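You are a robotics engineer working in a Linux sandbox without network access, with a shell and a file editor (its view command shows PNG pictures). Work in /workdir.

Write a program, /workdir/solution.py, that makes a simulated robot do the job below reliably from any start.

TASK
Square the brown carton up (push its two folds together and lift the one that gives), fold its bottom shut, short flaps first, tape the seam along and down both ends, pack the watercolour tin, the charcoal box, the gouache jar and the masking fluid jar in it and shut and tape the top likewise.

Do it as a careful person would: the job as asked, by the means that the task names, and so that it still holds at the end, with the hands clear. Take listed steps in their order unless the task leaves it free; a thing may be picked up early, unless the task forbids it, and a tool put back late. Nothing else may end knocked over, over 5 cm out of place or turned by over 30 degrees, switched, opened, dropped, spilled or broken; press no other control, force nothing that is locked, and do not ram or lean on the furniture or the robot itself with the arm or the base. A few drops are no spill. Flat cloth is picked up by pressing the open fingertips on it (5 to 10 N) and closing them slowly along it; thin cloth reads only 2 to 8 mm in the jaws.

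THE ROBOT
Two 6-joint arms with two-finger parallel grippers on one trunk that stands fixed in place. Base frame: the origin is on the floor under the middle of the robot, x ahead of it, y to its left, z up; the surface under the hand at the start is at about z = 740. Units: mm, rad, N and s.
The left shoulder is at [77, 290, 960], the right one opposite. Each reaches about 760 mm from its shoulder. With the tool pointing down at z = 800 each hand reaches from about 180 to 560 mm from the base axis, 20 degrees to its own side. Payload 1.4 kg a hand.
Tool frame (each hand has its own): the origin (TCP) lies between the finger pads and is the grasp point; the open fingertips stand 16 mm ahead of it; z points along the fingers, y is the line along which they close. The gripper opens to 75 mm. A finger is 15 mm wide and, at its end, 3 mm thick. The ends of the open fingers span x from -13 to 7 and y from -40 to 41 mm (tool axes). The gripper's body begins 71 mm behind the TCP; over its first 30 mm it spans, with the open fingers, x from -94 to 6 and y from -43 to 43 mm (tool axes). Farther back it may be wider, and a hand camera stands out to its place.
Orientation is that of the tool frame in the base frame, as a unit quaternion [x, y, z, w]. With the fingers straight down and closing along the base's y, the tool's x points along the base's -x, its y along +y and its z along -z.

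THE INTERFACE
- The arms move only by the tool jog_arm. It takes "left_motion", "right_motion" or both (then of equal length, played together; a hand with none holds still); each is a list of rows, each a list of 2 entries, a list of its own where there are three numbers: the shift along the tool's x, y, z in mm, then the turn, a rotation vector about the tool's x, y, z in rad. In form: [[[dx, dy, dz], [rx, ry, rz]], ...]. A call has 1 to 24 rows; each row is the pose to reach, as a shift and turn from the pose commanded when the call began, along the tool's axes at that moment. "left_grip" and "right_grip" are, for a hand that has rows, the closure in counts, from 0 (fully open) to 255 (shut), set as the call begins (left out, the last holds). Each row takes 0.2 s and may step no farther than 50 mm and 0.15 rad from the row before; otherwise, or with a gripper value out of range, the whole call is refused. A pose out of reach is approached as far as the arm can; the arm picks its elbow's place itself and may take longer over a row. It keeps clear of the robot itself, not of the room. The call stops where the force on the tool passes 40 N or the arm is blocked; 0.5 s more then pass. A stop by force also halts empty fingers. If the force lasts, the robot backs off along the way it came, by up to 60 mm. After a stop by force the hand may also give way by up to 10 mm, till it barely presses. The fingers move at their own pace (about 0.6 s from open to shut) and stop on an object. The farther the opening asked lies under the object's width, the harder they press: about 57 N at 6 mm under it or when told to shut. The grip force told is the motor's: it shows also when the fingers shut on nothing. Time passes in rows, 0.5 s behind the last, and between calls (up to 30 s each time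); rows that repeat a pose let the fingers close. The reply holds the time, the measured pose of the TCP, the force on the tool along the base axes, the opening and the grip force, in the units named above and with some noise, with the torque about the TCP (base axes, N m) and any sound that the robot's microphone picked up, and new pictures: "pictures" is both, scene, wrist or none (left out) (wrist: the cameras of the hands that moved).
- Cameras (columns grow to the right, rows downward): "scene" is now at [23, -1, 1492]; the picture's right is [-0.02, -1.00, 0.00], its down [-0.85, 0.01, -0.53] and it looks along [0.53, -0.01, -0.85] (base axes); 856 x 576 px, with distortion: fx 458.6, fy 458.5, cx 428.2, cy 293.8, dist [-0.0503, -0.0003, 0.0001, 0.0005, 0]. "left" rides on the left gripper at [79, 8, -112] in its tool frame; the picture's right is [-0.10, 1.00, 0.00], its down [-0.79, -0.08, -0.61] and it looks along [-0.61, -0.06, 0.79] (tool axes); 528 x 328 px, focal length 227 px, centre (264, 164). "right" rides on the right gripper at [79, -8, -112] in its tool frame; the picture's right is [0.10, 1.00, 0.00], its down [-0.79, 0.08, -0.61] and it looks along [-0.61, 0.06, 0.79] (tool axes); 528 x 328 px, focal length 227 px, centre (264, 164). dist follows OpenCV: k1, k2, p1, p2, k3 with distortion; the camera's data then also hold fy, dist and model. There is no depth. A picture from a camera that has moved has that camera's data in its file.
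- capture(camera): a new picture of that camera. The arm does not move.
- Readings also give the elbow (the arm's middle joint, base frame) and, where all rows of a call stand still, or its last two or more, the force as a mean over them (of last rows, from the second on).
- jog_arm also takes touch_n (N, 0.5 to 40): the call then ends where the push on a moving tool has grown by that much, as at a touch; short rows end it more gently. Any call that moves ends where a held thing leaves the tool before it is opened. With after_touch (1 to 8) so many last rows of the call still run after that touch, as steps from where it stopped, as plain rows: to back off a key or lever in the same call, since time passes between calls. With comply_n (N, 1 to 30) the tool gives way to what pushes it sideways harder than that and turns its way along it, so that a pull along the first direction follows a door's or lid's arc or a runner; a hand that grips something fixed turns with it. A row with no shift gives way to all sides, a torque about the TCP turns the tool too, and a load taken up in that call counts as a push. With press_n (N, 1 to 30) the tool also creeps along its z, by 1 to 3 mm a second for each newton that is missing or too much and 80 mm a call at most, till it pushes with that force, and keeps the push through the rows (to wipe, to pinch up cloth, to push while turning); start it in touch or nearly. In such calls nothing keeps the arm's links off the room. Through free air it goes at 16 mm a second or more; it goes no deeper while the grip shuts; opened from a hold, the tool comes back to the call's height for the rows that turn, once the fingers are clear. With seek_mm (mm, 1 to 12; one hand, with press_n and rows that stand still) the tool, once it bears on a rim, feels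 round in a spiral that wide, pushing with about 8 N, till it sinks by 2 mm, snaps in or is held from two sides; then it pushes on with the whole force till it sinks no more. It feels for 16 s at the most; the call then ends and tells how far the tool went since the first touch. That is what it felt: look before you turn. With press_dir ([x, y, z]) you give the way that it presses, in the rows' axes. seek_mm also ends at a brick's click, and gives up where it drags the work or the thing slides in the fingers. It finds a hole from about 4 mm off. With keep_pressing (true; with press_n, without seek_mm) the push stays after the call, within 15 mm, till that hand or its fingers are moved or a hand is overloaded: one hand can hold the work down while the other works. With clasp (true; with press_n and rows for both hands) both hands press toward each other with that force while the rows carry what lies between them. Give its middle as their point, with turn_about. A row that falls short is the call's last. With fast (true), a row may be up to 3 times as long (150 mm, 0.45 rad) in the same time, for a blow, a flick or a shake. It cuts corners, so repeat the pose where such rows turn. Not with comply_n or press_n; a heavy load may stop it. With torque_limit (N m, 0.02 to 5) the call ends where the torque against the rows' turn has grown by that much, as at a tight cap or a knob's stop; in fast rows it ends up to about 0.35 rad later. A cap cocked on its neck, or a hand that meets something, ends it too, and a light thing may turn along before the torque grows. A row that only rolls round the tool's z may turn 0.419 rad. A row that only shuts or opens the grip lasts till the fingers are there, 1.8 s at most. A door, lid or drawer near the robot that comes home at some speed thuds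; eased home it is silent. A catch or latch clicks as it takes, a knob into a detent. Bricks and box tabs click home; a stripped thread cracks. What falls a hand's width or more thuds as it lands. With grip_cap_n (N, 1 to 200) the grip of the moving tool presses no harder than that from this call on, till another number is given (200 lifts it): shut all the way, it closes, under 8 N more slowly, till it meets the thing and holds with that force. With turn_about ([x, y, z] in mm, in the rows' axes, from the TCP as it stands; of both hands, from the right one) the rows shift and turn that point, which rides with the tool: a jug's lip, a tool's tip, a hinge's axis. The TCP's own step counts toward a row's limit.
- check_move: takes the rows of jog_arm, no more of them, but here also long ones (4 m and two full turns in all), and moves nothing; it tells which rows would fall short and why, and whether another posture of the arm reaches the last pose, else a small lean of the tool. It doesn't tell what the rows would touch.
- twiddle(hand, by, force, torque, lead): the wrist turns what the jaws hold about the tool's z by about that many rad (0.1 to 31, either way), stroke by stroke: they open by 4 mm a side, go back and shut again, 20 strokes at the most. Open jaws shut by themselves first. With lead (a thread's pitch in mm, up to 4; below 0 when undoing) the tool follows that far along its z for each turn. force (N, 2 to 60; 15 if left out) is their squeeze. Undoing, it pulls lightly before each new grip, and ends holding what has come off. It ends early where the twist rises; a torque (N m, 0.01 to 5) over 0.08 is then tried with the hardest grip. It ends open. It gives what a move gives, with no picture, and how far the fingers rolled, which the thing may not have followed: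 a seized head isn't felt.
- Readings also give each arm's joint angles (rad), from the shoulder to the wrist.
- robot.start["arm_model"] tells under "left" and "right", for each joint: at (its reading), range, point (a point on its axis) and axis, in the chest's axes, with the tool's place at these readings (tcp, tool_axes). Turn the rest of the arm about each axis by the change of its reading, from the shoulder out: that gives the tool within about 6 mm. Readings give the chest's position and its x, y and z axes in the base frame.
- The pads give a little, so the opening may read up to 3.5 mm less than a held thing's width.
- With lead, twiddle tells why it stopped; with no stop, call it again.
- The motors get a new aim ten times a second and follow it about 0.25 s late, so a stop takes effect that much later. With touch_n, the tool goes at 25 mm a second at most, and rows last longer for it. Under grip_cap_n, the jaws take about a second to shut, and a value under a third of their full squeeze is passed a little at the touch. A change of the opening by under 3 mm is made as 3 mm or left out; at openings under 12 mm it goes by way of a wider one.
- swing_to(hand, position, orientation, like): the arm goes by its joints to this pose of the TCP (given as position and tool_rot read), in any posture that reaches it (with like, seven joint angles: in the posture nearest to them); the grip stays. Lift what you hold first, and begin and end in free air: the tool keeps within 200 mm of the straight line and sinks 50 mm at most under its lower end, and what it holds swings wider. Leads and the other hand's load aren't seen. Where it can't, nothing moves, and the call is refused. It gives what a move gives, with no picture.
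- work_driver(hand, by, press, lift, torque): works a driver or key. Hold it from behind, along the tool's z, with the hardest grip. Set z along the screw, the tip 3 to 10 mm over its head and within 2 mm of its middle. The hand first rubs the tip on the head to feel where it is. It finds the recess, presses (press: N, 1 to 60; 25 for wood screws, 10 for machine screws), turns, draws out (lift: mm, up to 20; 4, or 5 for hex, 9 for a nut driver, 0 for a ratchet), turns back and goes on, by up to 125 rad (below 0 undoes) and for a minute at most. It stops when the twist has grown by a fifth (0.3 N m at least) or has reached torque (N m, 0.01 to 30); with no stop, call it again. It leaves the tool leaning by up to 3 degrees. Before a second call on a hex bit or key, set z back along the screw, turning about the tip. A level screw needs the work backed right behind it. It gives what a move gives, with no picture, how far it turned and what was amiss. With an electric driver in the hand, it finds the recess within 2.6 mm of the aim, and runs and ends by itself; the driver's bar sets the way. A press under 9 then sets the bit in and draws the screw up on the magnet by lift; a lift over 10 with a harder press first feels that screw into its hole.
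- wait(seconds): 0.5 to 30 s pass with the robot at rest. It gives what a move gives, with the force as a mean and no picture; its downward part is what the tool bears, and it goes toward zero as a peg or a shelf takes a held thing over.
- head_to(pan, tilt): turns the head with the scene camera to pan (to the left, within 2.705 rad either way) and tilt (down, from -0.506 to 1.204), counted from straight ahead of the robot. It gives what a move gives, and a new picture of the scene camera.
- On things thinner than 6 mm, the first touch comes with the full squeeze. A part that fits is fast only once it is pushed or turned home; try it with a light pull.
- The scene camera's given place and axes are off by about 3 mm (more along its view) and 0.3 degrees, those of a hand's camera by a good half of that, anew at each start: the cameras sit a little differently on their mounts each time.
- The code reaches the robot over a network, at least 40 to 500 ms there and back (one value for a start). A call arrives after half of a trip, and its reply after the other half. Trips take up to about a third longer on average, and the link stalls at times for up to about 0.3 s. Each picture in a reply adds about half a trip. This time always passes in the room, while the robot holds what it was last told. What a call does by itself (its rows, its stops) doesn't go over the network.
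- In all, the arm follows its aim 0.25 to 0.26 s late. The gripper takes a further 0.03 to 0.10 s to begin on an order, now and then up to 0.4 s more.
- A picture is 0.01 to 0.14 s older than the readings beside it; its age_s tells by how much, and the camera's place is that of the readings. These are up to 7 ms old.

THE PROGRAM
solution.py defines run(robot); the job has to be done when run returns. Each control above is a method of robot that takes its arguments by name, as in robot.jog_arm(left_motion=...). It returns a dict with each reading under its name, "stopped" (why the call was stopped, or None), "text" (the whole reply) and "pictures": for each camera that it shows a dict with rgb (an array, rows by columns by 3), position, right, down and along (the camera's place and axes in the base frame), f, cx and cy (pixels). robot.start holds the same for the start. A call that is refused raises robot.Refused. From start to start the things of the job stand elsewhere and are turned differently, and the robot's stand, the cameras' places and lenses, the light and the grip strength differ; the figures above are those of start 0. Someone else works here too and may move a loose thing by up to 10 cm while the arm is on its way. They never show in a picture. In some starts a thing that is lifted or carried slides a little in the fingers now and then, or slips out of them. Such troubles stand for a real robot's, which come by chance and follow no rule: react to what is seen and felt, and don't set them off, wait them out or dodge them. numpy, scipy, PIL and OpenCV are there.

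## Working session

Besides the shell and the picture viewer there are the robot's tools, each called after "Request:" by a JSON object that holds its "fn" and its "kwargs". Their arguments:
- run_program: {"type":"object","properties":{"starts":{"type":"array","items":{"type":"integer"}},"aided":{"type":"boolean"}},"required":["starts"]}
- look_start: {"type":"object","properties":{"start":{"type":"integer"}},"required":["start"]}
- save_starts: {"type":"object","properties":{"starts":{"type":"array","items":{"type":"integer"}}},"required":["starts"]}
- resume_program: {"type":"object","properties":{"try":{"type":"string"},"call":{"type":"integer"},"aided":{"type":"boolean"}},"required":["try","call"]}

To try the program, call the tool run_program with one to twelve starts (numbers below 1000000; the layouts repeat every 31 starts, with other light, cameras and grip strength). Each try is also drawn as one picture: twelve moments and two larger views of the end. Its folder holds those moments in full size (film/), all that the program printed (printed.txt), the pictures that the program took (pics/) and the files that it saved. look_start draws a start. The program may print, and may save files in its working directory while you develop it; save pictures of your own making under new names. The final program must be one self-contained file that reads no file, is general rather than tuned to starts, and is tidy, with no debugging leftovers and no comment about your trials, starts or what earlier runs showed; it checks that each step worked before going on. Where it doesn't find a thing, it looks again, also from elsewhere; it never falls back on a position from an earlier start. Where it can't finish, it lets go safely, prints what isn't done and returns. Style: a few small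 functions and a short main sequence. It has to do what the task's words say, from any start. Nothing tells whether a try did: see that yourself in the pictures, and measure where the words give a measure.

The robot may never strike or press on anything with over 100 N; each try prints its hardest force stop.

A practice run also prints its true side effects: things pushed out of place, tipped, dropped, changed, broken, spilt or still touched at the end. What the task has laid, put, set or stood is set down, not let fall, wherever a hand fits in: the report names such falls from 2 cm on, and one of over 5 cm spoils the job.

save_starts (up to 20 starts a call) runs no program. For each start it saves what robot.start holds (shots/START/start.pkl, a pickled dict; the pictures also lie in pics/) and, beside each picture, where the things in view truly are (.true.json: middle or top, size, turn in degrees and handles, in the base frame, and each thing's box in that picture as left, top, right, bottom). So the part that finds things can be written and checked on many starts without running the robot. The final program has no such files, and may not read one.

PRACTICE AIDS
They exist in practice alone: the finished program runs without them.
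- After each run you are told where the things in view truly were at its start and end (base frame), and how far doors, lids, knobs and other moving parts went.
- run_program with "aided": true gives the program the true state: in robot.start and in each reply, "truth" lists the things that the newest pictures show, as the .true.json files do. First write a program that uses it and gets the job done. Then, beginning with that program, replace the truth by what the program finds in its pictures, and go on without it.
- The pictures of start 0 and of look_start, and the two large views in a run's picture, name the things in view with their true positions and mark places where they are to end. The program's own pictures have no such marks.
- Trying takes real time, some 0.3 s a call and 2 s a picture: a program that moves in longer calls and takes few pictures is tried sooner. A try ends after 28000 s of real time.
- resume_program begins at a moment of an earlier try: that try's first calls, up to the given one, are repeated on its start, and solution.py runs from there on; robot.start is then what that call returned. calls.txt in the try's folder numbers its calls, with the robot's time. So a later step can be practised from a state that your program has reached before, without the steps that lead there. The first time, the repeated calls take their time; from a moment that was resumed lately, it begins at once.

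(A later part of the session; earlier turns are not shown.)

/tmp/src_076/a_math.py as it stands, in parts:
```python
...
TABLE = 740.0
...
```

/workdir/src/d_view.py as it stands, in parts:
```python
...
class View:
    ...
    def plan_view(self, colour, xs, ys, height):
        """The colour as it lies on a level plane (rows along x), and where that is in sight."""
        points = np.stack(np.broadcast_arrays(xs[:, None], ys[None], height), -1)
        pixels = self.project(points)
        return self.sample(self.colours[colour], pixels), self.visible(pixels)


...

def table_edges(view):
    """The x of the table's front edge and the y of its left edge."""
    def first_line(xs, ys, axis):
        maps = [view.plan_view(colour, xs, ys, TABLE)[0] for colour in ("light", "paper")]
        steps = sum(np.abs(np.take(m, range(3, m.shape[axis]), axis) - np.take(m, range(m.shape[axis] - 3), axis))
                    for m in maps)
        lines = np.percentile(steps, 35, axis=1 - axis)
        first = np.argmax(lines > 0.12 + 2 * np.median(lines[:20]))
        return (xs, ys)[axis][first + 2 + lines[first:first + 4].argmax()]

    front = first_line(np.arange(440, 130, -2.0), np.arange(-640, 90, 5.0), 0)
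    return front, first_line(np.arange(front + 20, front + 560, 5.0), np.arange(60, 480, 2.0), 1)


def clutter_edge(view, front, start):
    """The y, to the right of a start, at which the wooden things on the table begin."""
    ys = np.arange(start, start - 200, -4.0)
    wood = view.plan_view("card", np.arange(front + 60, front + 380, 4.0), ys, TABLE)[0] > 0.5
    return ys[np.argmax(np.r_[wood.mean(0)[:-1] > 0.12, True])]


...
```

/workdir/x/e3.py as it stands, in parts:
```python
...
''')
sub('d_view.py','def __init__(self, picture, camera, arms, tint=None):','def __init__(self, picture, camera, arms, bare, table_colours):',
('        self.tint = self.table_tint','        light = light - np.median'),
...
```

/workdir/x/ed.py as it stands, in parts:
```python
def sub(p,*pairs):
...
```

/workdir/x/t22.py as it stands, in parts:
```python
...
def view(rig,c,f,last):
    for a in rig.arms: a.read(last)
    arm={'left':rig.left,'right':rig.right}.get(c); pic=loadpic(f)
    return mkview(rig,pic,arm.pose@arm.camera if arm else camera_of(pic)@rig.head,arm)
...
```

```bash
cd /workdir; cat src/h_square.py src/i_turn.py src/j_flaps.py
```

```text
# ---------------------------------------------------------------- squaring the carton up

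def flat_way(rig):
    """The frames that the flat carton passes as it is slid, and then turned, to where both hands reach its folds."""
    now = rig.carton.frame
    depth = max(121 * cos(a) + 172 * abs(sin(a)) for a in np.linspace(0, yaw_of(now), 7))
    middle = min(rig.work[0, 3], rig.back - depth - 20), np.clip(rig.gun.state[1] + 370, -230, -85)
    slid, turned = spot(*middle, yaw_of(now)), spot(*middle)
    return [blend(A, B, s) for A, B in ((now, slid), (slid, turned)) for s in np.linspace(0, 1, 7)]


def work_zone(rig):
    """The room that the standing carton takes as it is turned, and what it will put out of reach behind it."""
    behind = [Box(np.eye(4), (x, 1000), (-400, y), (0, 999)) for x, y in ((690, 0), (520, -70))]
    return [Box(rig.work @ Rz(yaw), (-75, 75), (-105, 105), (0, 240)) for yaw in (-15, 0, 20, 40, 60, 80)] + behind


def flat_zone(rig):
    """The room that the flat carton takes on its way, and the left hand at its fold."""
    way = flat_way(rig)
    return [Box(F, (-121, 121), (-172, 172), (0, 15)) for F in way] + [Box(way[-1], (-10, 100), (0, 280), (0, 99))]


def place_flat(rig):
    """Clear the items away and slide the flat carton into place: with both hands, where the left one reaches it."""
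    def choose():
        frames = [F for F in flat_way(rig) if abs(wrap(yaw_of(F) - rig.carton.state[2])) < 45]
        halfway = inv(blend(frames[0], frames[-1], 0.5))[:3, :3]
        poses = {arm: touching(rig, arm, "carton", halfway @ (-10, 95 * arm.side, 11), frames) for arm in rig.arms}
        if any(T is None for T in poses.values()):
            frames = frames[:7]
            poses = {rig.right: touching(rig, rig.right, "carton", (0, 0, 11), frames)}
        if poses[rig.right] is None:
            raise Trouble("no hand can slide the carton")
        return {arm: hover(frames[0] @ poses[arm]) if arm in poses else ASIDE for arm in rig.arms}, poses, frames

    for _ in range(6):
        clear(rig, work_zone(rig) + flat_zone(rig), 10)
        if near(rig.carton.frame, flat_way(rig)[-1], 15, 0.13):
            return
        _, poses, frames = approach(rig, "carton", choose, 75)
        drag(rig, "carton", poses, frames, 6)
        rig.carton.expect(frames[-1])
        find(rig, "carton")
    raise Trouble("the flat carton can't be slid into place")


def feel_table(rig, poses):
    """Touch the table with the shut fingertips, and correct the arms' heights by it."""
    rig.move(poses, step=12)
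    rig.move({arm: up(T, 730 - at(T, TIP)[2]) for arm, T in poses.items()}, step=5, hold=2)
    for arm in poses:
        arm.base = up(arm.base, TABLE - at(arm.pose, patch((-13, 7), (-3, 3), 16))[:, 2].min())
        arm.goal = arm.frames(arm.want)[-1]


def open_up(rig):
    """Push the two folds together, lift the right one, and bend the walls past square so that they spring back to it.

    A fold gives only when pushed on its seam. With one finger on the table, each hand's upper finger is just that high."""
    carton, left, right = rig.carton, rig.left, rig.right
    edge = {left: (0, -3, 16), right: (0, 6.5, 16)}

    def finger(arm, y, z, tilt):
        return fingertip(carton.frame, (0, y, z), Rx(-arm.side * tilt) @ pointing(-UP, y=Y), edge[arm])

    def at_folds(gap, height=0):
        return {left: finger(left, 170.5 + gap, 3 + height, 30), right: finger(right, -170.5 - gap, 8.5 + height, 40)}

    def on_wall(angle, radius, gap):
        inward, height = arc(angle - 90, radius, gap)
        return finger(right, inward - 30, height + 3.6, 40)

    def squeeze(angle, force, down):
        diagonal = carton.frame[:3, :3] @ unit([0, 200 + 140 * cos(angle), -140 * sin(angle)])
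        return {left: -max(force - 6, 0.6 * force) * diagonal * (1, 1, 0) - down * UP,
                right: force * diagonal - 2 * UP * (angle == 0)}

    def shear(*stages):
        for angle, force, radius, gap, tilt in stages:
            rig.move({left: finger(left, 170.5, 6 * sin(tilt), tilt), right: on_wall(angle, radius, gap)},
                     squeeze(angle, force, 5 + force / 5), step=8)
            spy(rig, "square", angle)
        return np.linalg.norm(at(left.pose, edge[left]) - at(right.pose, edge[right]))

    approach(rig, "carton", lambda: [at_folds(15, 55)], {left: 0, right: 7})
    feel_table(rig, at_folds(15, 8))
    rig.move(at_folds(15, 8), step=12)
    rig.move(at_folds(9, 1), step=5, settle=1)
    rig.move(at_folds(0), squeeze(0, 3, 1), step=5)
    rig.move(at_folds(0), squeeze(0, 3, 10))
    rig.move(at_folds(0), squeeze(0, 24, 10))
    flat = shear((7, 28, 140, 0, 30))
    if shear((13, 24, 140, 0, 30), (20, 17, 140, 0, 30), (30, 12, 140, 0, 30), (42, 9, 140, 0, 30)) > flat - 3:
        shear((7, 10, 140, 0, 30))
        rig.relax(at_folds(15, 8), step=8)
        raise Trouble("the folds don't give")
    shear((60, 6, 140, 0, 30), (80, 4, 138, 1, 36), (95, 2, 135, 2, 45), (110, 1.5, 130, 2, 52), (120, 1, 124, 2, 54))
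    rig.relax({left: [finger(left, 205, 40, 54), finger(left, 280, 180, 50)]})
    rig.move({right: [on_wall(angle, 118, 2) for angle in (130, 140, 150)]}, step=10, hold=2)
    spy(rig, "square", 150)
    rig.relax({right: [finger(right, y, z, 40) for y, z in ((45, 112), (15, 147), (-20, 187))]}, step=15)
    carton.expect(carton.frame @ shift(y=72))


def square_up(rig):
    for _ in range(3):
        shape = judge(rig, *((angle, 0, 0, 0, 0, 0) for angle in (2, 85, 60, 40, 22)))
        if rig.carton.state[3] > 72:
            return
        if shape:
            break
        place_flat(rig)
        open_up(rig)
    raise Trouble("the carton isn't square")


# ---------------------------------------------------------------- moving the carton between both hands

def clasping(rig, frame, pitches, toes, gap=0):
    """Both hands with their fingers aslant on the end walls, on either side of a frame's origin."""
    poses = {}
    for arm, pitch, toe in zip(rig.arms, pitches, toes):
        along = heading(0, pitch)
        hand = pointing(sin(toe) * along - arm.side * cos(toe) * Y, x=np.cross(Y, along))
        contact = -1, -9 * np.sign(hand[:3, 1] @ along), 14
        poses[arm] = arm.eased(fingertip(frame, (0, arm.side * (103 + gap), 0), hand, contact))
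    return poses


def above(rig, frame, pitches, toes):
    """Both hands clear of the end walls and looking at them."""
    return clasping(rig, up(frame, 60), np.where(np.greater(pitches, 90), 60, pitches), np.add(toes, 10), 40)


def standing_clasp(rig, frame, lift=0):
    """The frame between the fingertips, and the hands' pitches and toes, that hold the standing carton at a frame."""
    turned = np.clip(yaw_of(frame) / 55, 0, 1)
    pitches = 45 + (40 if rig.carton.state[8] == 3 else 15) * turned, 40 - 12 * turned
    return up(frame, rig.carton.top[2, 3] - TABLE - 37 + lift), pitches, (50 + 8 * turned,) * 2


def carry(rig, way, force):
    """Clasp the carton and move it. way() lists the frames between the fingertips, with the hands' pitches and toes."""
    def squeeze(frame):
        return rig.both(lambda side: -side * force * frame[:3, 1])

    clear(rig, work_zone(rig), 0)
    approach(rig, "carton", lambda: [above(rig, *way()[0])], 12)
    stages = way()
    rig.move(clasping(rig, *stages[0], 14), settle=1)
    rig.move(clasping(rig, *stages[0]), step=5, hold=0)
    rig.move(clasping(rig, *stages[0]), squeeze(stages[0][0]), hold=2)
    for stage in stages[1:]:
        rig.move(clasping(rig, *stage), squeeze(stage[0]), step=12, hold=0)
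        spy(rig, "carry", 0)
        if np.linalg.norm(at(rig.left.pose, TIP) - at(rig.right.pose, TIP)) < 180:
            raise Trouble("the carton has slipped from between the hands")
    rig.relax(clasping(rig, *stages[-1], 25), step=12)
    rig.move(above(rig, *stages[-1]))


def tip_over(rig, turns):
    """Give the carton a quarter turn away from the robot, and set it down at the work place."""
    carton = rig.carton

    def way():
        corners = at(inv(carton.frame), np.vstack(carton.parts(carton.state)))
        pivot = corners[:, 2].max() - 37
        end = rig.work @ shift(pivot - carton.middle(carton.state))
        stages = [(0, 0)] + [(angle, 14 + angle / 6) for angle in range(0, 91, 15)] + [(90, -3)]
        return [(up(blend(carton.frame, end, angle / 90), lift - at(Ry(angle), corners - pivot * UP)[:, 2].min()),
                 [24 + angle * 74 / 90] * 2, (48, 48)) for angle, lift in stages]

    shapes = [(88, 0, 0, 0, 0, turns), (88, *[90 * (turns == 2)] * 4, turns - 1)]
    for _ in range(3):
        if judge(rig, *shapes) == 0:
            return
        carry(rig, way, 10)
        carton.expect(rig.work)
    raise Trouble("the carton can't be tipped over")


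def swivel(rig, yaw):
    """Slide the standing carton to the work place, turned by this angle."""
    carton, goal = rig.carton, rig.work @ Rz(yaw)

    def way():
        stages = [(0, 0)] + [(share, 4) for share in np.linspace(0, 1, 6)[1:]] + [(1, -1)]
        return [standing_clasp(rig, blend(carton.frame, goal, share), lift) for share, lift in stages]

    for _ in range(3):
        if near(carton.frame, goal, 22, 0.14):
            return
        carry(rig, way, 7.5)
        carton.expect(goal)
        find(rig, "carton")
    raise Trouble("the carton can't be turned")


def lead_by_flap(rig, place):
    """Slide and turn the open carton with the right hand, by its near long flap."""
    carton, hand, goal = rig.carton, rig.right, place(rig)

    def pinch(frame):
        inward, height = arc(carton.state[7], 54, 0)
        return frame @ shift(inward - 72, 0, carton.top[2, 3] - TABLE + height) @ lean(0, 25, x=-Y)

    for _ in range(3):
        if near(carton.frame, goal, 22, 0.14):
            return
        approach(rig, "carton", lambda: [{hand: up(pinch(carton.frame), 65), rig.left: ASIDE}], 50)
        rig.move({hand: pinch(carton.frame)}, step=15)
        rig.grip({hand: 0})
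        if not 1 < hand.width < 8:
            raise Trouble("the fingers missed the flap")
        rig.move({hand: [pinch(blend(carton.frame, goal, s)) for s in np.linspace(0, 1, 8)]}, step=14, angle=0.07, settle=1)
        rig.grip({hand: 50})
        rig.move({hand: up(pinch(goal), 65)})
        carton.expect(goal)
        find(rig, "carton")
    raise Trouble("the carton can't be slid into place")


# ---------------------------------------------------------------- the flaps

SHORT, LONG = 4, 6


def arc(angle, radius, gap):
    """How far inward and upward of its hinge a point lies that keeps a gap behind a folded flap."""
    return radius * sin(angle) - gap * cos(angle), radius * cos(angle) + gap * sin(angle)


def at_short_flaps(rig, inward, height, tilt, roll=0):
    """Both hands at the short flaps. A roll of 90 turns the fingers' straight backs to the end walls."""
    return rig.both(lambda side: fingertip(rig.carton.top, (roll / 4 - 12, side * (101 - inward), height - 6),
                                           lean(15 - roll / 18, -side * tilt, x=heading(180 - side * roll, 0)), (-3, 0, 16)))


def on_short_flaps(rig, angle, force):
    return rig.both(lambda side: force * rig.carton.frame[:3, :3] @ (0, -side * cos(angle), -sin(angle)))


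def flaps_at(rig, pair, *angles):
    """Look at the carton; tells whether both flaps of a pair stand at the first of the angles rather than another."""
    shapes = np.tile(rig.carton.state[3:], (len(angles) ** 2, 1))
    shapes[:, pair - 3:pair - 1] = list(itertools.product(angles, repeat=2))
    return judge(rig, *shapes) == 0


def open_short_flaps(rig):
    """Bend the short flaps outward, to make room for the hand."""
    flaps_at(rig, SHORT, 0, -57)
    approach(rig, "carton", lambda: [at_short_flaps(rig, 26, 110, 10)], 0)
    rig.move(at_short_flaps(rig, 24, 55, 10), settle=1)
    for angle, force in ((0, 1), (-25, 3), (-55, 4), (-85, 4), (-112, 4)):
        rig.move(at_short_flaps(rig, *arc(angle, 55, -4), 10), on_short_flaps(rig, angle, -force), step=12, hold=0)
    spy(rig, "open", 0)
    rig.relax(at_short_flaps(rig, *arc(-60, 55, -4), 10), step=15, hold=0)
    rig.move(at_short_flaps(rig, -15, 105, 10))
    if not flaps_at(rig, SHORT, -57, 0):
        raise Trouble("a short flap doesn't stay open")


def true_up(rig):
    """Pinch both short flaps with the hands held square, which squares the standing carton's walls."""
    def astride(height):
        return rig.both(lambda side: rig.carton.top @ shift(0, side * 102, height) @ lean(15, 0))

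    approach(rig, "carton", lambda: [astride(105)], 50)
    rig.move(astride(46), step=15, settle=1)
    rig.grip(dict.fromkeys(rig.arms, 0))
    rig.move(astride(46), settle=1)
    spy(rig, "true", 0)
    rig.grip(dict.fromkeys(rig.arms, 50))
    rig.move(astride(105))
    rig.carton.state[3] = 88
    if not flaps_at(rig, SHORT, 0, 92) or abs(rig.carton.state[3] - 90) > 8:
        raise Trouble("the carton's walls are askew")


def fold_short_flaps(rig):
    """Fold both short flaps in, and so far down that they spring back to level."""
    def at_angle(angle, gap=0):
        tilt = np.interp(angle, (-60, 0, 100, 120, 140, 165), (55, 36, 36, 32, 26, 16))
        roll = np.interp(angle, (10, 90), (0, 90))
        gap += 2 + 3 * cos(roll) + 10 * sin(roll) * abs(cos(angle + tilt))
        return *arc(angle, np.interp(angle, (-30, 40), (47, 56)), gap), tilt, roll

    start = -57 * (rig.carton.state[8] == 3)
    flaps_at(rig, SHORT, start, -25, 92)
    if abs(rig.carton.state[3] - 90) > 5.5 and not rig.carton.state[4:6].any():
        true_up(rig)
    outward, low, tilt, _ = at_angle(start, 19)
    approach(rig, "carton", lambda: [at_short_flaps(rig, outward - 22, low + 30, tilt)], 0)
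    rig.move(at_short_flaps(rig, outward, low, tilt), settle=1)
    for angle in *np.linspace(start, 120, 7), 140, 155, 165:
        rig.move(at_short_flaps(rig, *at_angle(angle)), on_short_flaps(rig, angle, 3.5 * (angle > start)),
                 step=12, angle=0.14, hold=2 * (angle == 165))
    spy(rig, "shorts", 0)
    if max(np.hypot(*(arm.pose - arm.goal)[1:3, 3]) for arm in rig.arms) > 16:
        raise Trouble("the short flaps don't go down")
    for angle, force in ((140, 2), (115, 1), (92, 0)):
        rig.move(at_short_flaps(rig, *at_angle(angle)), on_short_flaps(rig, angle, force), step=7, hold=0)
    rig.move(at_short_flaps(rig, 35, 90, 40, 90))
    spy(rig, "shorts", 1)
    if not flaps_at(rig, SHORT, 92, -40):
        raise Trouble("a short flap doesn't stay shut")


def fold_long_flaps(rig):
    """Fold both long flaps down at once; they spring half way back.

    The fingertips slide on the card, so each pushes square to its flap, and the carton is watched since it shifts."""
    carton = rig.carton

    def at_flaps(inward, height, along):
        return rig.both(lambda side: fingertip(carton.top, (side * (inward - 71), side * along, height - 2),
                                               lean(20, -side * 54, x=side * Y)))

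    def reached(arm):
        x, _, z = at(inv(carton.top) @ arm.pose, (0, 0, 16))
        return np.degrees(np.arctan2(arm.side * x + 71, z + 2) + 6 / max(np.hypot(arm.side * x + 71, z + 2), 30))

    def fold_to(angle, angles, forces):
        across = {arm: carton.frame[:3, :3] @ (arm.side * cos(a), 0, -sin(a)) for arm, a in angles.items()}
        rig.move(at_flaps(*arc(angle, 54, 6), np.interp(angle, (0, 50, 90), (-9, 0, 7))),
                 {arm: forces[arm] * across[arm] for arm in rig.arms}, step=10)
        spy(rig, "longs", (round(angle), *(round(reached(arm)) for arm in rig.arms), *carton.state[:3].round()))
        return {arm: (arm.goal - arm.pose)[:3, 3] @ across[arm] for arm in rig.arms}

    flaps_at(rig, LONG, 0, 40)
    if not near(carton.frame, rig.work, 60, 0.25):
        swivel(rig, 0)
    approach(rig, "carton", lambda: [at_flaps(-24, 98, 20)], 0)
    rig.move(at_flaps(-22, 56, -9), settle=1)
    for angle, force in (0, 1), (8, 4), (18, 5.5), (30, 6.5):
        forces = dict.fromkeys(rig.arms, force)
        lags = fold_to(angle, dict.fromkeys(rig.arms, angle), forces)
    for _ in range(12):
        carton.state[6:8] = np.clip([reached(rig.right), reached(rig.left)], 0, 90)
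        sight(rig, "carton", [rig.look()], (8, 5, 3, 0, 0, 0, 6, 6), reach=0)
        angles = {arm: reached(arm) for arm in rig.arms}
        if min(angles.values()) > 82:
            break
        aim = min(min(angles.values()) + 15, 93)
        forces = {arm: np.clip(forces[arm] + 0.15 * lags[arm], 3, 11) for arm in rig.arms}
        lags = fold_to(aim, {arm: (angles[arm] + aim) / 2 for arm in rig.arms}, forces)
        if max(apart(arm.pose, arm.goal)[0] for arm in rig.arms) > 30:
            raise Trouble("the long flaps jam")
    else:
        raise Trouble("the long flaps don't go down")
    fold_to(93, dict.fromkeys(rig.arms, 88), dict.fromkeys(rig.arms, 8))
    rig.relax(at_flaps(42, 78, 18), step=12, hold=0)
    rig.move(at_flaps(25, 90, 110))
    if not flaps_at(rig, LONG, 50, 0):
        raise Trouble("a long flap doesn't stay bent")
```

```bash
cd /workdir; cat src/k_tape.py src/l_pack.py src/y_main.py src/z_dev.py; cat mk.sh; cat x/all.py
```

```text
# ---------------------------------------------------------------- taping

GUN_GRASP = shift(-48, -17.5, 25) @ Ry(-15) @ pointing(-UP, x=X)


def gun_parks(rig):
    """Places where the gun lies turned so that the right hand can take it for taping, clear of the carton."""
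    boxes = rig.boxes(but=["tape gun"])[1:] + [Box(rig.work @ Rz(55), (-160, 0), (-235, -100), (0, 200))]
    balls, places = np.array(rig.gun.bulk), []
    for x, y, yaw in itertools.product(range(390, 471, 20), range(-510, -400, 20), (50, 60, 70)):
        place = spot(x, y, yaw)
        gap = min((box.distance(at(place, balls[:, :3])) - balls[:, 3]).min() for box in boxes)
        if gap > 0 and x > rig.front + 55 and room(rig, rig.right, place @ GUN_GRASP, "tape gun") > 5:
            places.append((abs(x - 430) / 80 + abs(yaw - 60) / 30 - min(gap, 35) / 20, place))
    return sorted(places, key=lambda place: place[0])


def take_gun(rig):
    """Take the gun for taping; if it doesn't lie right for that, turn it first."""
    hand = rig.right
    if room(rig, hand, rig.gun.frame @ GUN_GRASP, "tape gun") < 0:
        move_thing(rig, "tape gun", lambda: gun_parks(rig))
    approach(rig, "tape gun", lambda: [{hand: hover(rig.gun.frame @ GUN_GRASP)}], 75)
    pick(rig, hand, "tape gun", GUN_GRASP, GUN_GRASP)
    spy(rig, "gun", 0)


def gun_way(rig):
    """Poses that stand the gun up on its way to the carton, with its nose just over the table."""
    hand, lying, beside = rig.right, rig.gun.frame, rig.carton.frame @ shift(0, -190) @ Rz(180)
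    swing = (yaw_of(beside) - yaw_of(lying)) % 360
    stages = [(lying @ Rz(swing * share), 50 * share) for share in (1 / 3, 2 / 3, 1)] + [(beside, 70)]
    poses = [frame @ shift(z=25 + 155 * sin(pitch)) @ Ry(pitch) @ GUN_GRASP for frame, pitch in stages]
    return [T for T in poses if hand.slack(T) > 0.03 and hand.clearance(hand.solve(T), rig.boxes()) > 8]


def hold_shut(rig):
    """Press both long flaps down with the left hand's open fingers, at the end of the seam that is taped last."""
    def astride(height):
        return {rig.left: fingertip(rig.carton.top, (0, 70, height), pointing(heading(-90, 45), x=-UP), (7, 0, 16))}

    approach(rig, "carton", lambda: [astride(95)], 75)
    rig.move(astride(70), settle=1)
    for height, force, width in ((45, 1, 75), (30, 5, 70), (15, 8, 60), (0, 12, 50)):
        rig.move(astride(height), {rig.left: -force * UP}, step=8, grips={rig.left: width})
    rig.carton.state[6:8] = 90
    if not sight(rig, "carton", [rig.look()], (8, 8, 4, 2), reach=0) or rig.left.pose[2, 3] > rig.left.goal[2, 3] + 12:
        raise Trouble("the flaps aren't held shut")


def hold_aside(rig):
    """Shift the left hand from the seam to the far flap, out of the gun's way."""
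    def on_flap(*point):
        return fingertip(rig.carton.top, point, pointing(heading(-150, 45), x=Y))

    rig.relax({rig.left: up(rig.left.goal, 25)})
    rig.move({rig.left: [on_flap(60, 70, 40), on_flap(52, 20, 15)]}, settle=1, grips={rig.left: 0})
    rig.move({rig.left: on_flap(52, 20, 0)}, step=6, hold=0)
    rig.move({rig.left: rig.left.goal}, {rig.left: -12 * UP})


def lay_tape(rig):
    """Roll the gun up one end wall, along the seam and down the other wall, and part the tape."""
    hand, top = rig.right, rig.carton.top
    hand.point = at(inv(hand.grasp), Gun.ROLLER)

    def pose(y, z, tilt):
        return top @ shift(0, y, z) @ Rx(tilt) @ pointing(-X, x=-UP) @ shift(*-Gun.ROLLER) @ hand.grasp

    def roll(y, z, tilt, along=0, down=0, **options):
        rig.move({hand: pose(y, z, tilt)}, {hand: top[:3, :3] @ (0, along, -down)}, step=6, angle=0.05, **options)
        check_hold(hand)
        spy(rig, "roll", (y, z, tilt, *at(inv(top) @ hand.pose, hand.point)))
        return at(inv(top) @ hand.pose, hand.point)

    def hop(*points):
        rig.relax({hand: [pose(*point) for point in points]}, step=12, settle=1)

    rig.travel({hand: pose(-150, -30, 10)})
    rig.heard.clear()
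    for force in 5.5, 7.5:
        hop((-132, -48, 10))
        roll(-114, -48, 10, 1)
        start = roll(-114, -48, 10, force, hold=3)[1] + 19
        for z in range(-16, 5, 4):
            if roll(-114, z, 10, force - 1)[2] > -12:
                break
        if "rip" in rig.heard:
            break
        hop((-132, -8, 10))
    else:
        raise Trouble("no tape comes off the roll")
    hop((-124, -5, 10), (-120, 26, 5), (start, 24, 5))
    roll(start, 12, 5, 0, 1)
    roll(start, 12, 5, 0, 5)
    roll(-15, 12, -10, 0.5, 5)
    hold_aside(rig)
    roll(50, 12, -30, 0.5, 5)
    roll(start + 175, 12, -50, 0.5, 4.5)
    level = roll(start + 191, 12, -56, 0.5, 3.5)[2] - 12
    hop((start + 195, level + 26, -56), (start + 226, level + 22, -56))
    hop((start + 224, level - 11, -56))
    roll(start + 209, level - 11, -56, -1)
    roll(start + 209, level - 11, -56, -5.5, hold=2)
    roll(start + 209, level - 48, -56, -5.5)
    roll(start + 209, level - 9, -56, -3)
    roll(start + 228, level - 9, -56)
    rig.move({hand: [pose(140, 50, -25), pose(-100, 80, 0)]})
    spy(rig, "parted", 0)


def tape_shows(view, frame):
    """How much warmer the middle of a stretch of the tape's way looks than the card on either side."""
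    middle, sides = (view.project(at(frame, patch(xs, (-3, 0, 3), 0))) for xs in (range(-12, 13, 6), (-52, -40, 40, 52)))
    if unit(view.camera[:3, 3] - frame[:3, 3]) @ frame[:3, 2] < 0.2 or not view.visible(middle).all():
        return 0
    beside = view.sample(view.colours["warm"], sides)[view.visible(sides)]
    return np.median(view.sample(view.colours["warm"], middle)) - np.median(beside) if len(beside) > 3 else 0


def check_tape(rig):
    """Look whether the tape runs all along the seam and down both end walls."""
    if not flaps_at(rig, LONG, 90, 50):
        raise Trouble("the tape doesn't hold the flaps shut")
    views = [rig.look()]
    approach(rig, "carton", lambda: [above(rig, *standing_clasp(rig, rig.carton.frame))], 12)
    views += [rig.look(arm) for arm in rig.arms]
    stretches = [shift(y=y) for y in range(-90, 91, 20)]
    stretches += [shift(0, 103 * side, z) @ Rx(-90 * side) for side in (1, -1) for z in (-14, -31)]
    shows = [max(tape_shows(view, rig.carton.top @ stretch) for view in views) for stretch in stretches]
    spy(rig, "tape", shows)
    if min(shows) < 0.15:
        raise Trouble("the tape has a gap")


def tape_seam(rig):
    flaps_at(rig, LONG, 50, 90)
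    swivel(rig, 53)
    take_gun(rig)
    hold_shut(rig)
    for T in gun_way(rig):
        rig.travel({rig.right: T}, hold=0)
    lay_tape(rig)
    rig.relax({rig.left: up(rig.left.goal, 60)})
    for T in gun_way(rig)[::-1]:
        rig.travel({rig.right: T}, hold=0)
    put(rig, rig.right, rig.gun.frame)
    rig.right.point = TIP
    check_tape(rig)


def return_gun(rig):
    home = rig.homes["tape gun"]
    places = sorted(((np.hypot(x, y) / 20 + abs(yaw) / 15, shift(x, y) @ home @ Rz(yaw))
                     for x, y, yaw in itertools.product((0, -10, 10), repeat=3)), key=lambda place: place[0])
    if not near(rig.gun.frame, home, 15, 0.2):
        move_thing(rig, "tape gun", lambda: places)
    rig.stand_aside()
    if not near(find(rig, "tape gun").frame, home, 32, 0.35):
        raise Trouble("the tape gun isn't back in its place")


# ---------------------------------------------------------------- packing

# Each item's place across the carton, its height, where along it the fingers hold it, and the hand's tilt.
# The jars stand on the flat things, since the short flaps sweep the carton's ends.
SLOTS = {"watercolour tin": (31, 8, -10, 16), "charcoal box": (-34, 8, -10, 16),
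         "gouache jar": (31, 30, 0, 12), "masking fluid jar": (-33, 34, 0, 12)}


def work_place(rig):
    return rig.work


def packing_place(rig):
    """Where the carton's length points to the right shoulder, which lets the upright hand fit in."""
    x, y = max(410, rig.front + 105), -185
    return spot(x, y, np.degrees(np.arctan2(y + 300, x - 60)) - 90)


def upright_grasp(rig, name, frame):
    """How the right hand can take an item for packing if it lies at this frame: the room it has, and its pose."""
    item = rig.things[name]
    held = shift(SLOTS[name][2], 0, 21 if item.period else 38) @ pointing(-UP, x=-X)
    poses = [Rz(azimuth) @ held for azimuth in range(0, 360, 180 if item.period else 30)]
    gaps = [room(rig, rig.right, frame @ T, name) for T in poses]
    best = int(np.argmax([min(gap, 15) + 5 * min(rig.right.slack(frame @ T), 0.5) for gap, T in zip(gaps, poses)]))
    return gaps[best], poses[best], held


def handover_places(rig, name):
    near = [entry for entry in free_places(rig, name) if np.hypot(*(entry[1][:2, 3] - (60, -300))) < 475]
    return list(itertools.islice((entry for entry in near[:500] if upright_grasp(rig, name, entry[1])[0] > 12), 60))


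def pack(rig, name):
    """Bring an item within the right hand's reach, and set it down in its place in the carton."""
    item, hand, (across, level, _, tilt) = rig.things[name], rig.right, SLOTS[name]

    def choose():
        if upright_grasp(rig, name, item.frame)[0] < 2:
            if not handover_places(rig, name):
                clear(rig, [HANDOVER], 0)
            move_thing(rig, name, lambda: handover_places(rig, name))
        _, shut, held = upright_grasp(rig, name, item.frame)
        return {hand: hover(item.frame @ shut), rig.left: ASIDE}, shut, held

    def over_slot(rise):
        lifted = shift(across, 0, level + item.width / 2 * sin(tilt))
        return rig.carton.frame @ lifted @ Ry(-tilt * np.sign(across)) @ shift(z=rise) @ Rz(90) @ hand.grasp

    def over_flap():
        return shift(*rig.carton.frame[:3, :3] @ (0, -50, 83 - level)) @ over_slot(100)

    if item.level:
        return
    pick(rig, hand, name, *approach(rig, name, choose, 75)[1:])
    approach(rig, "carton", lambda: [{hand: over_flap()}])
    rig.move({hand: over_slot(108 - level)}, settle=1)
    check_hold(hand)
    spy(rig, "mouth", 0)
    rig.move({hand: over_slot(0)}, step=12, hold=2)
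    spy(rig, "slot", 0)
    check_hold(hand)
    hand.held = None
    rig.grip({hand: item.width + 9})
    rig.move({hand: [over_slot(108 - level), over_flap()]}, step=18)
    item.expect(rig.carton.frame @ shift(across) @ Rz(90))
    if not shows_in_carton(rig, name, level):
        raise Trouble(f"the {name} doesn't show in the carton")


# ---------------------------------------------------------------- the job

def draw_back(rig, arm):
    """Pull the fingers out along their length, and lift the hand, as far as there is room."""
    backs = [arm.goal @ shift(z=-back) for back in (50, 25, 0)]
    ways = [[T, up(T, share * max(30, 950 - T[2, 3]))] for share in (1, 0.6, 0.3, 0) for T in backs]
    for way in ways:
        postures = np.array([arm.q, *map(arm.solve, way)])
        gaps = arm.clearance(postures, rig.fixed, rig.other(arm))
        if min(map(arm.slack, way)) > 0 and gaps.min() >= min(5, gaps[0] - 1):
            return rig.move({arm: way}, step=15)


def let_go(rig):
    """Stop pushing, draw the hands clear, put back what they hold, and take them out of the way."""
    for arm in rig.arms:
        arm.rest()
        if arm.held and not holds(arm):
            if arm.held.name not in rig.known:
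                arm.held.state[:2] = (arm.pose @ inv(arm.grasp))[:2, 3]
            arm.held = None
    pinching = {arm: min(arm.width + 10, 75) for arm in rig.arms if arm.squeeze > 15 and arm.width > 1 and not arm.held}
    rig.move({arm: arm.goal for arm in rig.arms}, hold=3, grips=pinching)
    for arm in sorted(rig.arms, key=lambda arm: -arm.goal[2, 3]):
        draw_back(rig, arm)
        rig.confirm(arm)
    for arm in rig.arms:
        if arm.held:
            rig.travel({rig.other(arm): ASIDE})
            put(rig, arm, arm.held.frame)
    rig.stand_aside()


def attempt(rig, step, *arguments):
    """Do a step; after a trouble, let go, look at everything anew and try again."""
    for tries_left in (3, 2, 1, 0):
        try:
            if tries_left < 3:
                let_go(rig)
            if rig.work is not None:
                refresh(rig)
            return step(rig, *arguments)
        except Trouble as trouble:
            print(f"Trouble: {trouble}.")
            if not tries_left:
                raise


def get_ready(rig):
    calibrate(rig, survey(rig))


def closing(end):
    return [(f"folding the short {end} flaps", fold_short_flaps), (f"folding the long {end} flaps", fold_long_flaps),
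            (f"taping the {end}", tape_seam)]


STEPS = [("finding the things", get_ready),
         ("squaring the carton up", square_up),
         ("standing it bottom up", tip_over, 1),
         *closing("bottom"),
         ("turning it back", swivel, 0),
         ("laying it on its side", tip_over, 2),
         ("standing it on its bottom", tip_over, 3),
         ("opening its top", open_short_flaps),
         ("bringing it to the right hand", lead_by_flap, packing_place),
         *((f"packing the {name}", pack, name) for name in ITEMS),
         ("bringing it back to the middle", lead_by_flap, work_place),
         *closing("top"),
         ("putting the tape gun back", return_gun)]


def run(robot):
    rig = Rig(robot)
    for number, (_, step, *arguments) in enumerate(STEPS):
        try:
            attempt(rig, step, *arguments)
        except Trouble:
            print("Not done:", "; ".join(name for name, *_ in STEPS[number:]))
            with contextlib.suppress(Trouble):
                let_go(rig)
            return
    print("The carton is packed and taped.")

# ======================================================================= DEV LAYER (not in the final program)
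import pickle, os, base64, time, traceback
np.set_printoptions(precision=1, suppress=True, linewidth=220)
TRUTH = {}
DEV = dict(n=0, log=[], snaps={}, pics=0, arms=[], text=[])
_print = print


def print(*a, end='\n'):
    DEV['text'].append(' '.join(map(str, a)))
    if globals().get('DRY'): _print(*a)



class Spy:
    def __init__(s, robot):
        s.robot, s.start = robot, robot.start
        s.Refused = getattr(robot, 'Refused', RuntimeError)
        s.note(robot.start)

    def note(s, r):
        DEV['last'] = r
        for t in r.get('truth', []):
            TRUTH[t['name'].replace('brown carton ', '')] = t

    def __getattr__(s, name):
        def call(**kw):
            r = getattr(s.robot, name)(**kw)
            DEV['n'] += 1
            s.note(r)
            small = {k: v for k, v in kw.items() if 'motion' not in k}
            DEV['log'].append((DEV['n'], name, small, {k: v for k, v in r.items() if k not in ('pictures', 'text')}))
            if name == 'jog_arm' and 'rig' in DEV:
                DEV['arms'].append((DEV['n'], [(a.name, a.want, a.sense, a.bias, a.push, bool(a.held), a.goal, a.offset, a.base) for a in DEV['rig'].arms if a.name + '_motion' in kw]))
            return r
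        return call


def snap(rig, tag):
    robot, rig.robot = rig.robot, None
    DEV['snaps'][tag] = (DEV['n'], None if globals().get('DRY') else Pick((rig, TRUTH)))
    rig.robot = robot
    print('SNAP', tag, DEV['n'], 't=%.0f' % next((l[3]['clock'] for l in DEV['log'][::-1] if 'clock' in l[3]), 0))


def show(rig, tag=''):
    o = f"{tag} #{DEV['n']}"
    I = lambda v: ','.join('%d' % round(x) for x in v)
    r = next((l[3] for l in DEV['log'][::-1] if 'clock' in l[3]), None)
    for a in rig.arms:
        T, G = a.pose, a.goal
        o += f" | {a.name[0]} p {I(T[:3,3])} off {I(T[:3,3]-G[:3,3])} deg {I(np.degrees(turn_of(T@inv(G))))} F {I(r[a.name+'_contact_force']) if r else ''} w {a.width:.0f}"
    print(o)


def dev_run(robot, main):
    spy = Spy(robot)
    if STATE:
        DEV['n'], blob = STATE[0], base64.b64decode(STATE[1])
        rig, old = Unpick(blob)
        TRUTH.update({**old, **TRUTH})
        rig.robot = spy
    else:
        rig = Rig(spy)
    DEV['rig'] = rig
    try:
        main(rig)
    except Exception as e:
        print('ERR', repr(e), [f'{f.name}:{f.lineno}' for f in traceback.extract_tb(e.__traceback__)[1:]])
    finally:
        rig.look()
        pickle.dump({k: v for k, v in DEV.items() if k not in ('last', 'rig')}, open('dev.pkl', 'wb'))
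        open('log.txt', 'w').write('\n'.join(DEV['text']) + '\n')
        _print(DEV['text'][-1][:200], 'cpu %.0f' % time.process_time())
        robot.head_to(pan=2.5, tilt=-0.5)


class _P(pickle.Pickler):
    def persistent_id(s, o):
        return o.__name__ if isinstance(o, type) and globals().get(o.__name__) is o and o.__module__ == Rig.__module__ else None


class _U(pickle.Unpickler):
    def persistent_load(s, name):
        return globals()[name]


def Pick(o):
    import io
    f = io.BytesIO(); _P(f).dump(o); return f.getvalue()


def Unpick(b):
    import io
    return _U(io.BytesIO(b)).load()




def true_states():
    T, o = TRUTH, {}
    if 'inside' in T:
        t = T['inside']; m = np.array([*t['top'][:2], 0.]) + 45 * heading(t['yaw'] + 90, 0) + 70 * heading(t['yaw'], 0)
        o['carton'] = [m[0], m[1], wrap(t['yaw'] + 90)]
    for k, n, d in (('tape gun', 'red tape gun', 0),) + tuple((n, n, 90) for n in ITEMS):
        if n in T: o[k] = [*T[n]['centre'][:2], T[n]['yaw'] + d]
    return o


def errors(rig, tag='', names=None):
    t = true_states()
    print(tag, 'ERRS', ' '.join('%s %s' % (k[:4], ','.join('%.0f' % v for v in [*(rig.things[k].state[:2] - t[k][:2]), wrap(rig.things[k].state[2] - t[k][2], rig.things[k].period or 1e-3)])) for k in t if not names or k in names))


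def flaps(tag=''):
    T = TRUTH
    print(tag, '#%d' % DEV['n'], ' '.join(''.join(w[0] if w != 'bottom' else '_' for w in k.split()) + ':%d' % t['now'] for k, t in sorted(T.items()) if 'now' in t and abs(t['now']) > 3 and k not in ('back wall', 'right wall')), T.get('inside', {}).get('top'), T.get('inside', {}).get('yaw'), 'tilt', T.get('brown carton', {}).get('tilt'))


def spy(rig, tag, value):
    if globals().get('DRY'): return
    if tag == 'judge': return print('   judge %.2f' % value[0], ','.join('%d' % round(v) for v in value[1:]))
    if tag in ('last look', 'put look'): return print('  ', tag, '#%d' % DEV['n'], value[0], '%.2f %.0f %.2f' % value[1:])
    if tag in ('stance', 'packed'): return print('  ', tag, value)
    if tag == 'longs': return flaps(f'  longs {value} F ' + ' '.join('%.1f/%.0f' % (np.linalg.norm(a.push), apart(a.pose, a.goal)[0]) for a in rig.arms))
    if tag == 'moved': return print('  MOVED', value)
    if tag == 'tape': return print('  tape', ' '.join('%.2f' % v for v in value))
    if tag == 'roll':
        heard = DEV['last'].get('heard')
        return print('  roll #%d' % DEV['n'], ','.join('%d' % round(v) for v in value[:3]), '->', ','.join('%d' % round(v) for v in value[3:]), heard or '')
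    if tag in SPY:
        rig.look(rig.right) if tag in ('gun', 'mouth', 'slot') else rig.look()
    if tag in SPY + ('square', 'true'): flaps(f'  {tag} {value}')
    show(rig, f'  {tag} {value}')
    if tag == 'parted': print('  heard', rig.heard)


SPY = 'gun', 'slot', 'shorts', 'parted'


def carton_error(rig):
    c, t = rig.carton, TRUTH.get('inside')
    print('  carton', c.state)
    flaps('  true')


def job(rig, last=99, retry=True):
    first = int(STATE[2]) if STATE else 0
    for i, (_, step, *arguments) in enumerate(STEPS):
        if first <= i <= last:
            snap(rig, str(i))
            print('STEP', i, step.__name__, *[a for a in arguments if not callable(a)])
            attempt(rig, step, *arguments) if retry else step(rig, *arguments)
            carton_error(rig)
    snap(rig, str(last + 1))
    print('DONE')
#!/bin/bash
# mk.sh exp.py [run tag]: dev build of solution.py
cd /workdir; cat src/[a-y]_*.py src/z_dev.py "$1" > solution.py
if [ -n "$2" ]; then python3 -c "
import pickle,base64,glob
d=(glob.glob('runs/$2')+glob.glob('runs/$2_*'))[0]; n,b=pickle.load(open(d+'/dev.pkl','rb'))['snaps']['$3']; print('resume',d[5:],n)
open('solution.py','a').write('STATE = %r\n'%((n,base64.b64encode(b).decode(),'$3'),))"; else echo "STATE = None" >> solution.py; fi
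echo "run = lambda robot: dev_run(robot, experiment)" >> solution.py
python3 -c "import ast;ast.parse(open('solution.py').read())"
def experiment(rig):
    job(rig, 99)
```

```bash
cd /workdir/x; cat t39.py; cat t38.py; cat ed.py; cat core.py
```

```text
from t38 import *
def lines(view,xs,ys,axis,mode):
    maps=[view.plan_view(c,xs,ys,TABLE)[0] for c in ('light','paper','warm')]
    maps=[cv2.blur(m,(1,3) if axis==1 else (3,1)) for m in maps]
    d=[np.abs(np.take(m,range(3,m.shape[axis]),axis)-np.take(m,range(m.shape[axis]-3),axis)) for m in maps]
    st=d[0]+d[1] if mode[0]=='a' else d[0]+1.5*d[2]
    if mode[1]=='p': return np.percentile(st,35,axis=1-axis)
    if mode[1]=='q': return np.percentile(st,50,axis=1-axis)
    L=np.minimum(st,float(mode[1:])).mean(1-axis); return L
R={}
for tag,n,pic,last in cases():
    rig,true,view=setup(n,pic,last)
    for axis in (0,1):
        xs,ys=(np.arange(440,130,-2.),np.arange(-640,90,5.)) if axis==0 else (np.arange(true.front+20,true.front+560,5.),np.arange(60,480,2.))
        e=patch([true.front],ys,TABLE) if axis==0 else patch(xs,[true.left_edge],TABLE)
        if view.visible(view.project(e)).mean()<(.95 if axis else .7): continue
        for mode in 'ap','bp','aq','bq','a0.2','b0.2','a0.35','b0.3','b0.12':
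            L=lines(view,xs,ys,axis,mode); L=L-np.median(L[:20]); c=(xs,ys)[axis][2:-1]; d=(c-(true.front,true.left_edge)[axis])*(2*axis-1)
            R.setdefault((axis,mode),[]).append((L[abs(d)<=16].max()/L.max(),L[d<-16].max()/L.max(),tag))
for k,v in R.items():
    print(k,len(v),'true min',[(round(float(a),2),t) for a,b,t in sorted(v)[:3]],'false max',[(round(float(b),2),t) for a,b,t in sorted(v,key=lambda r:-r[1])[:3]])
# survey perception on all head pictures: t38.py [edges|things] [part k of 2]
import core
from t22 import *
LAY=pickle.load(open('lay.pkl','rb'))
TRUE_EDGES={21:(250,250),27:(300,350)}
def cases():
    seen=set()
    for d in sorted(glob.glob('/workdir/runs/0[67]*_start*'))[::-1]:
        n=int(d.split('start')[1])
        try:
            P,log=pictures(d)
            if n in seen or log[P[0][0]-1][1]!='head_to' and log[P[0][0]-2][1]!='head_to' or P[0][0]>8: continue
        except Exception: continue
        seen.add(n); yield 'S%d'%n,n,loadpic(P[0][2]),P[0][3]
    for n in [*range(31),*range(100,160)]:
        st=pickle.load(open(f'/workdir/shots/{n}/start.pkl','rb')); yield 'B%d'%n,n,st['pictures']['scene'],st
def setup(n,pic,last):
    true=fake(n%31); true.front,true.left_edge=TRUE_EDGES.get(n%31,(true.front,true.left_edge))
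    rig=Rig(true.robot)
    for a in rig.arms: a.read(last)
    return rig,true,mkview(rig,pic,camera_of(pic),None)
if __name__=='__main__':
  for i,(tag,n,pic,last) in enumerate(cases()):
    if len(sys.argv)>2 and i%2!=int(sys.argv[2]): continue
    rig,true,view=setup(n,pic,last); o=''
    if sys.argv[1]=='edges':
        f,l=table_edges(view); vis=view.visible(view.project(patch(range(true.front,true.front+560,10),[true.left_edge],TABLE))).mean()
        if abs(f-true.front)>12 or (abs(l-true.left_edge)>16 and vis>.95): print(tag,n%31,f,l,'true',true.front,true.left_edge,'vis %.2f'%vis)
    else:
        rig.front,rig.left_edge=true.front,true.left_edge; rig.gun.state[1]=-500
        for k,t in rig.things.items():
            T=true.things[k]; vis=view.visible(view.project(np.vstack(T.parts(T.state)))).mean()
            if k=='tape gun' and 'gun' not in LAY[n%31] or (k in('carton','tape gun') and tag[0]=='B'):
                if k=='carton' or 'gun' in LAY[n%31]: t.state=T.state; rig.known.add(k); continue
                sight(rig,k,[view],reach=450); continue
            s=sight(rig,k,[view],reach=450); e=np.hypot(*(t.state[:2]-T.state[:2]))
            if (s and e>15) or (vis==1 and s<.75): o+=' | %s s%.2f e%d v%.1f'%(k[:5],s,e,vis)
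        if o: print(tag,n%31,o,flush=True)
  print('cases',i+1)
def sub(p,*pairs):
    s=open('/workdir/src/'+p).read()
    for a,b in zip(pairs[::2],pairs[1::2]):
        if isinstance(a,tuple):
            i=s.index(a[0]); j=s.index(a[1],i+1) if a[1] else len(s); s=s[:i]+b+s[j:]
        else:
            assert s.count(a)==1,(p,a,s.count(a)); s=s.replace(a,b)
    open('/workdir/src/'+p,'w').write(s)
# offline import of the program's parts
import glob,sys,pickle,json
for _f in sorted(glob.glob('/workdir/src/[a-z]_*.py')): exec(compile(open(_f).read(),_f,'exec'))
from PIL import Image,ImageDraw
print=_print
def loadpic(f):
    f=f[:-4] if f.endswith('.png') else f
    c=json.load(open(f+'.json')); c['rgb']=np.array(Image.open(f+'.png').convert('RGB')); return c
def devlog(run): return pickle.load(open((glob.glob(f'/workdir/runs/{run}')+glob.glob(f'/workdir/runs/{run}_*'))[0]+'/dev.pkl','rb'))
def rundir(run): return (glob.glob(f'/workdir/runs/{run}')+glob.glob(f'/workdir/runs/{run}_*'))[0]
def sheet(ims,cols,out='/workdir/x/a.png',scale=1):
    ims=[cv2.resize(i,None,fx=scale,fy=scale,interpolation=cv2.INTER_AREA) if scale!=1 else i for i in ims]
    ims=[np.dstack([i]*3) if i.ndim==2 else i for i in ims]
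    h,w=max(i.shape[0] for i in ims),max(i.shape[1] for i in ims); S=np.zeros((h*-(-len(ims)//cols),w*cols,3),np.uint8)
    for k,i in enumerate(ims): S[k//cols*h:k//cols*h+i.shape[0],k%cols*w:k%cols*w+i.shape[1]]=i
    Image.fromarray(S).save(out)
SURVEY=(0,1,2,3,4,5,7,8,10,12,14,19)
def truths(log):
    T={}
    for l in log:
        for t in l[3].get('truth',[]): T[t['name'].replace('brown carton ','')]=t
    return T
def true_states(T):
    o={}
    t=T['inside']; m=np.array([*t['top'][:2],0.])+45*heading(t['yaw']+90,0)+70*heading(t['yaw'],0); o['carton']=[m[0],m[1],t['yaw']+90]
    for k,n,d in (('gun','red tape gun',0),('watercolour tin',)*2+(90,),('charcoal box',)*2+(90,),('gouache jar',)*2+(0,),('masking fluid jar',)*2+(0,),('leaflet','carton leaflet',90)):
        if n in T: o[k]=[*T[n]['centre'][:2],T[n]['yaw']+d]
    return o
def draw(rgb,view,camera,parts,colour=None,k=1):
    places=outline(view,camera,parts)
    for p in view.project(points_at(parts,places),camera): cv2.circle(rgb,tuple(np.int32((p+.5)*k)),1,(0,255,0),-1)
def arms_at(reading):
    arms=Arm('left'),Arm('right')
    for a in arms: a.read(reading)
    return arms
def pictures(d):
    log=pickle.load(open(d+'/dev.pkl','rb'))['log']; out=[]; last=None
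    F=[f for f in sorted(glob.glob(d+'/pics/*.png'),key=lambda f:int(os.path.basename(f).split('_')[0])) if not os.path.basename(f).startswith('000')]
    for n,name,kw,r in log:
        if 'left_width' in r: last=r
        if name in ('capture','head_to'):
            f=F.pop(0); assert f.endswith(kw.get('camera','scene')+'.png'),(f,kw); out.append((n,kw.get('camera','scene'),f,last,r))
    return out,log
def survey_pics(s,run='063'):
    P,log=pictures(f'/workdir/runs/{run}_start{s}')
    return [(c,loadpic(f),last) for n,c,f,last,r in P],truths(log)
def fake(n):
    st=pickle.load(open(f'/workdir/shots/{n}/start.pkl','rb')); tr=pickle.load(open('/workdir/x/lay.pkl','rb'))[n]
    class Ro: start=st
    rig=Rig(Ro()); fx,ly=tr['edges']; rig.front=50*round(fx/50); rig.left_edge=50*round(ly/50)
    if n in (6,15,17,20,27): rig.front,rig.left_edge={6:(250,250),15:(200,150),17:(250,200),20:(250,150),27:(350,350)}[n]
    tr.setdefault('gun',[rig.front+220,rig.left_edge-790,10]); tr['tape gun']=tr['gun']
    for k,t in rig.things.items(): t.state[:3]=tr[k]; rig.known.add(k)
    l=tr.get('leaflet',[rig.front+480,tr['carton'][1],0]); sheet_=spot(*l)@shift(-96)
    rig.fixed+=[Box(sheet_@Ry(29.5),(-4,200),(-215,215),(-10,310)),Box(np.eye(4),(rig.front+85,1200),(-1500,rig.left_edge-960),(0,930))]
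    rig.fixed[1].span[0,1]=180
    for a in rig.arms: a.q=ASIDE.copy(); a.anchor(); a.rest()
    rig.back=at(sheet_,patch([0],(-210,210),0))[:,0].min()
    rig.work=spot(max(410,rig.front+70),np.clip(rig.gun.state[1]+420,-125,-40))
    return rig
def mkview(rig,pic,cam,arm):
    table=patch(range(380,600,10),range(-650,130,10),TABLE); bare=np.min([b.distance(table) for b in rig.boxes()[1:]],0)>25
    return View(pic,cam,rig.arms,table[bare],(arm or rig).table_colours)
```

```bash
cd /workdir; ls runs | tail -14; ls runs/078_start35; ls runs/078_start35/film; grep -E "^STEP|Trouble|MOVED" runs/078_start35/log.txt | awk '/^STEP/{s=$0;next}{print s" :: "$0}'; tail -22 runs/078_start35/log.txt | cut -c1-220
```

```text
077_start6
077_start8
078_start11
078_start2
078_start24
078_start35
078_start36
078_start38
078_start40
078_start44
078_start46
078_start47
078_start49
078_start52
calls.txt
dev.pkl
film
film.png
log.txt
pics
printed.txt
solution.py
00_0s.png
01_99s.png
02_217s.png
03_273s.png
04_337s.png
05_369s.png
06_452s.png
07_509s.png
08_547s.png
09_607s.png
10_648s.png
11_661s.png
STEP 5 tape_seam :: Trouble: a move ended early: stopped in row 13 (right hand): the held thing left the tool; the commanded pose is now the measured one.
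STEP 5 tape_seam :: Trouble: the tape gun can't be found.
STEP 5 tape_seam :: Trouble: the tape gun can't be found.
STEP 5 tape_seam :: Trouble: the tape gun can't be found.
STEP 5 tape_seam :: ERR Trouble("the tape gun can't be found") ['experiment:2128', 'job:2123', 'attempt:1928', 'tape_seam:1793', 'take_gun:1676', 'move_thing:1152', 'approach:903', 'find:888']
  roll #301 119,-13,-56 -> -3,114,-13 rip
  roll #302 138,-13,-56 -> -2,136,-18 
  parted 0 #304 b_f:90 f_f:90 l_f:90 lw:88 r_f:90 [411.0, -135.0, 906.0] -34.0 tilt 90
  parted 0 #304 | l p 427,-68,925 off -3,-4,-1 deg -1,1,0 F 1,-1,15 w 0 | r p 527,-209,1174 off 4,-4,-9 deg 0,1,-1 F -2,2,-6 w 22
  heard ['rip', 'rip', 'rip', 'rip', 'rip', 'rip', 'rip', 'rip', 'rip', 'rip', 'rip', 'rip', 'rip', 'rip', 'rip', 'snap']
Trouble: a move ended early: stopped in row 13 (right hand): the held thing left the tool; the commanded pose is now the measured one.
   judge 0.66 415,-126,57,89,92,92,50,50,1
   judge 0.73 415,-126,57,88,92,92,50,90,1
   judge 0.74 415,-126,57,89,92,92,90,50,1
   judge 0.79 415,-125,57,88,92,92,90,90,1
Trouble: the tape gun can't be found.
   judge 0.65 415,-126,57,89,92,92,50,50,1
   judge 0.71 415,-126,57,88,92,92,50,90,1
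   judge 0.67 416,-125,57,88,92,92,90,50,1
   judge 0.73 415,-125,57,88,92,92,90,90,1
Trouble: the tape gun can't be found.
   judge 0.66 415,-126,57,89,92,92,50,50,1
   judge 0.73 415,-126,57,88,92,92,50,90,1
   judge 0.68 416,-126,57,88,92,92,90,50,1
   judge 0.77 416,-125,56,88,92,92,90,90,1
Trouble: the tape gun can't be found.
ERR Trouble("the tape gun can't be found") ['experiment:2128', 'job:2123', 'attempt:1928', 'tape_seam:1793', 'take_gun:1676', 'move_thing:1152', 'approach:903', 'find:888']
```

```bash
cd /workdir/x; cat > e9.py <<'EOF'
from ed import sub
sub('d_view.py', ('def table_edges(view):', 'def clutter_edge'), '''def table_edges(view):
    """The x of the table's front edge and the y of its left edge."""
    def steps(xs, ys, axis):
        maps = [cv2.blur(view.plan_view(colour, xs, ys, TABLE)[0], (1, 3) if axis else (3, 1)) for colour in ("light", "warm")]
        light, warm = (np.abs(m[3:] - m[:-3]) for m in np.moveaxis(maps, axis + 1, 1))
        return light + 1.5 * warm

    xs, ys = np.arange(440, 130, -2.0), np.arange(60, 480, 2.0)
    lines = np.minimum(steps(xs, np.arange(-640, 90, 5.0), 0), 0.2).mean(1)
    lines -= np.median(lines[:20])
    first = np.argmax(lines > 0.72 * lines.max())
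    front = xs[first + 2 + lines[first:first + 4].argmax()]
    return front, ys[2 + np.percentile(steps(np.arange(front + 20, front + 560, 5.0), ys, 1), 35, axis=1).argmax()]


''')
EOF
python3 e9.py; python3 t38.py edges
```

```text
S44 13 186.0 206.0 true 200 200 vis 1.00
B150 26 236.0 296.0 true 250 300 vis 0.29
cases 120
```

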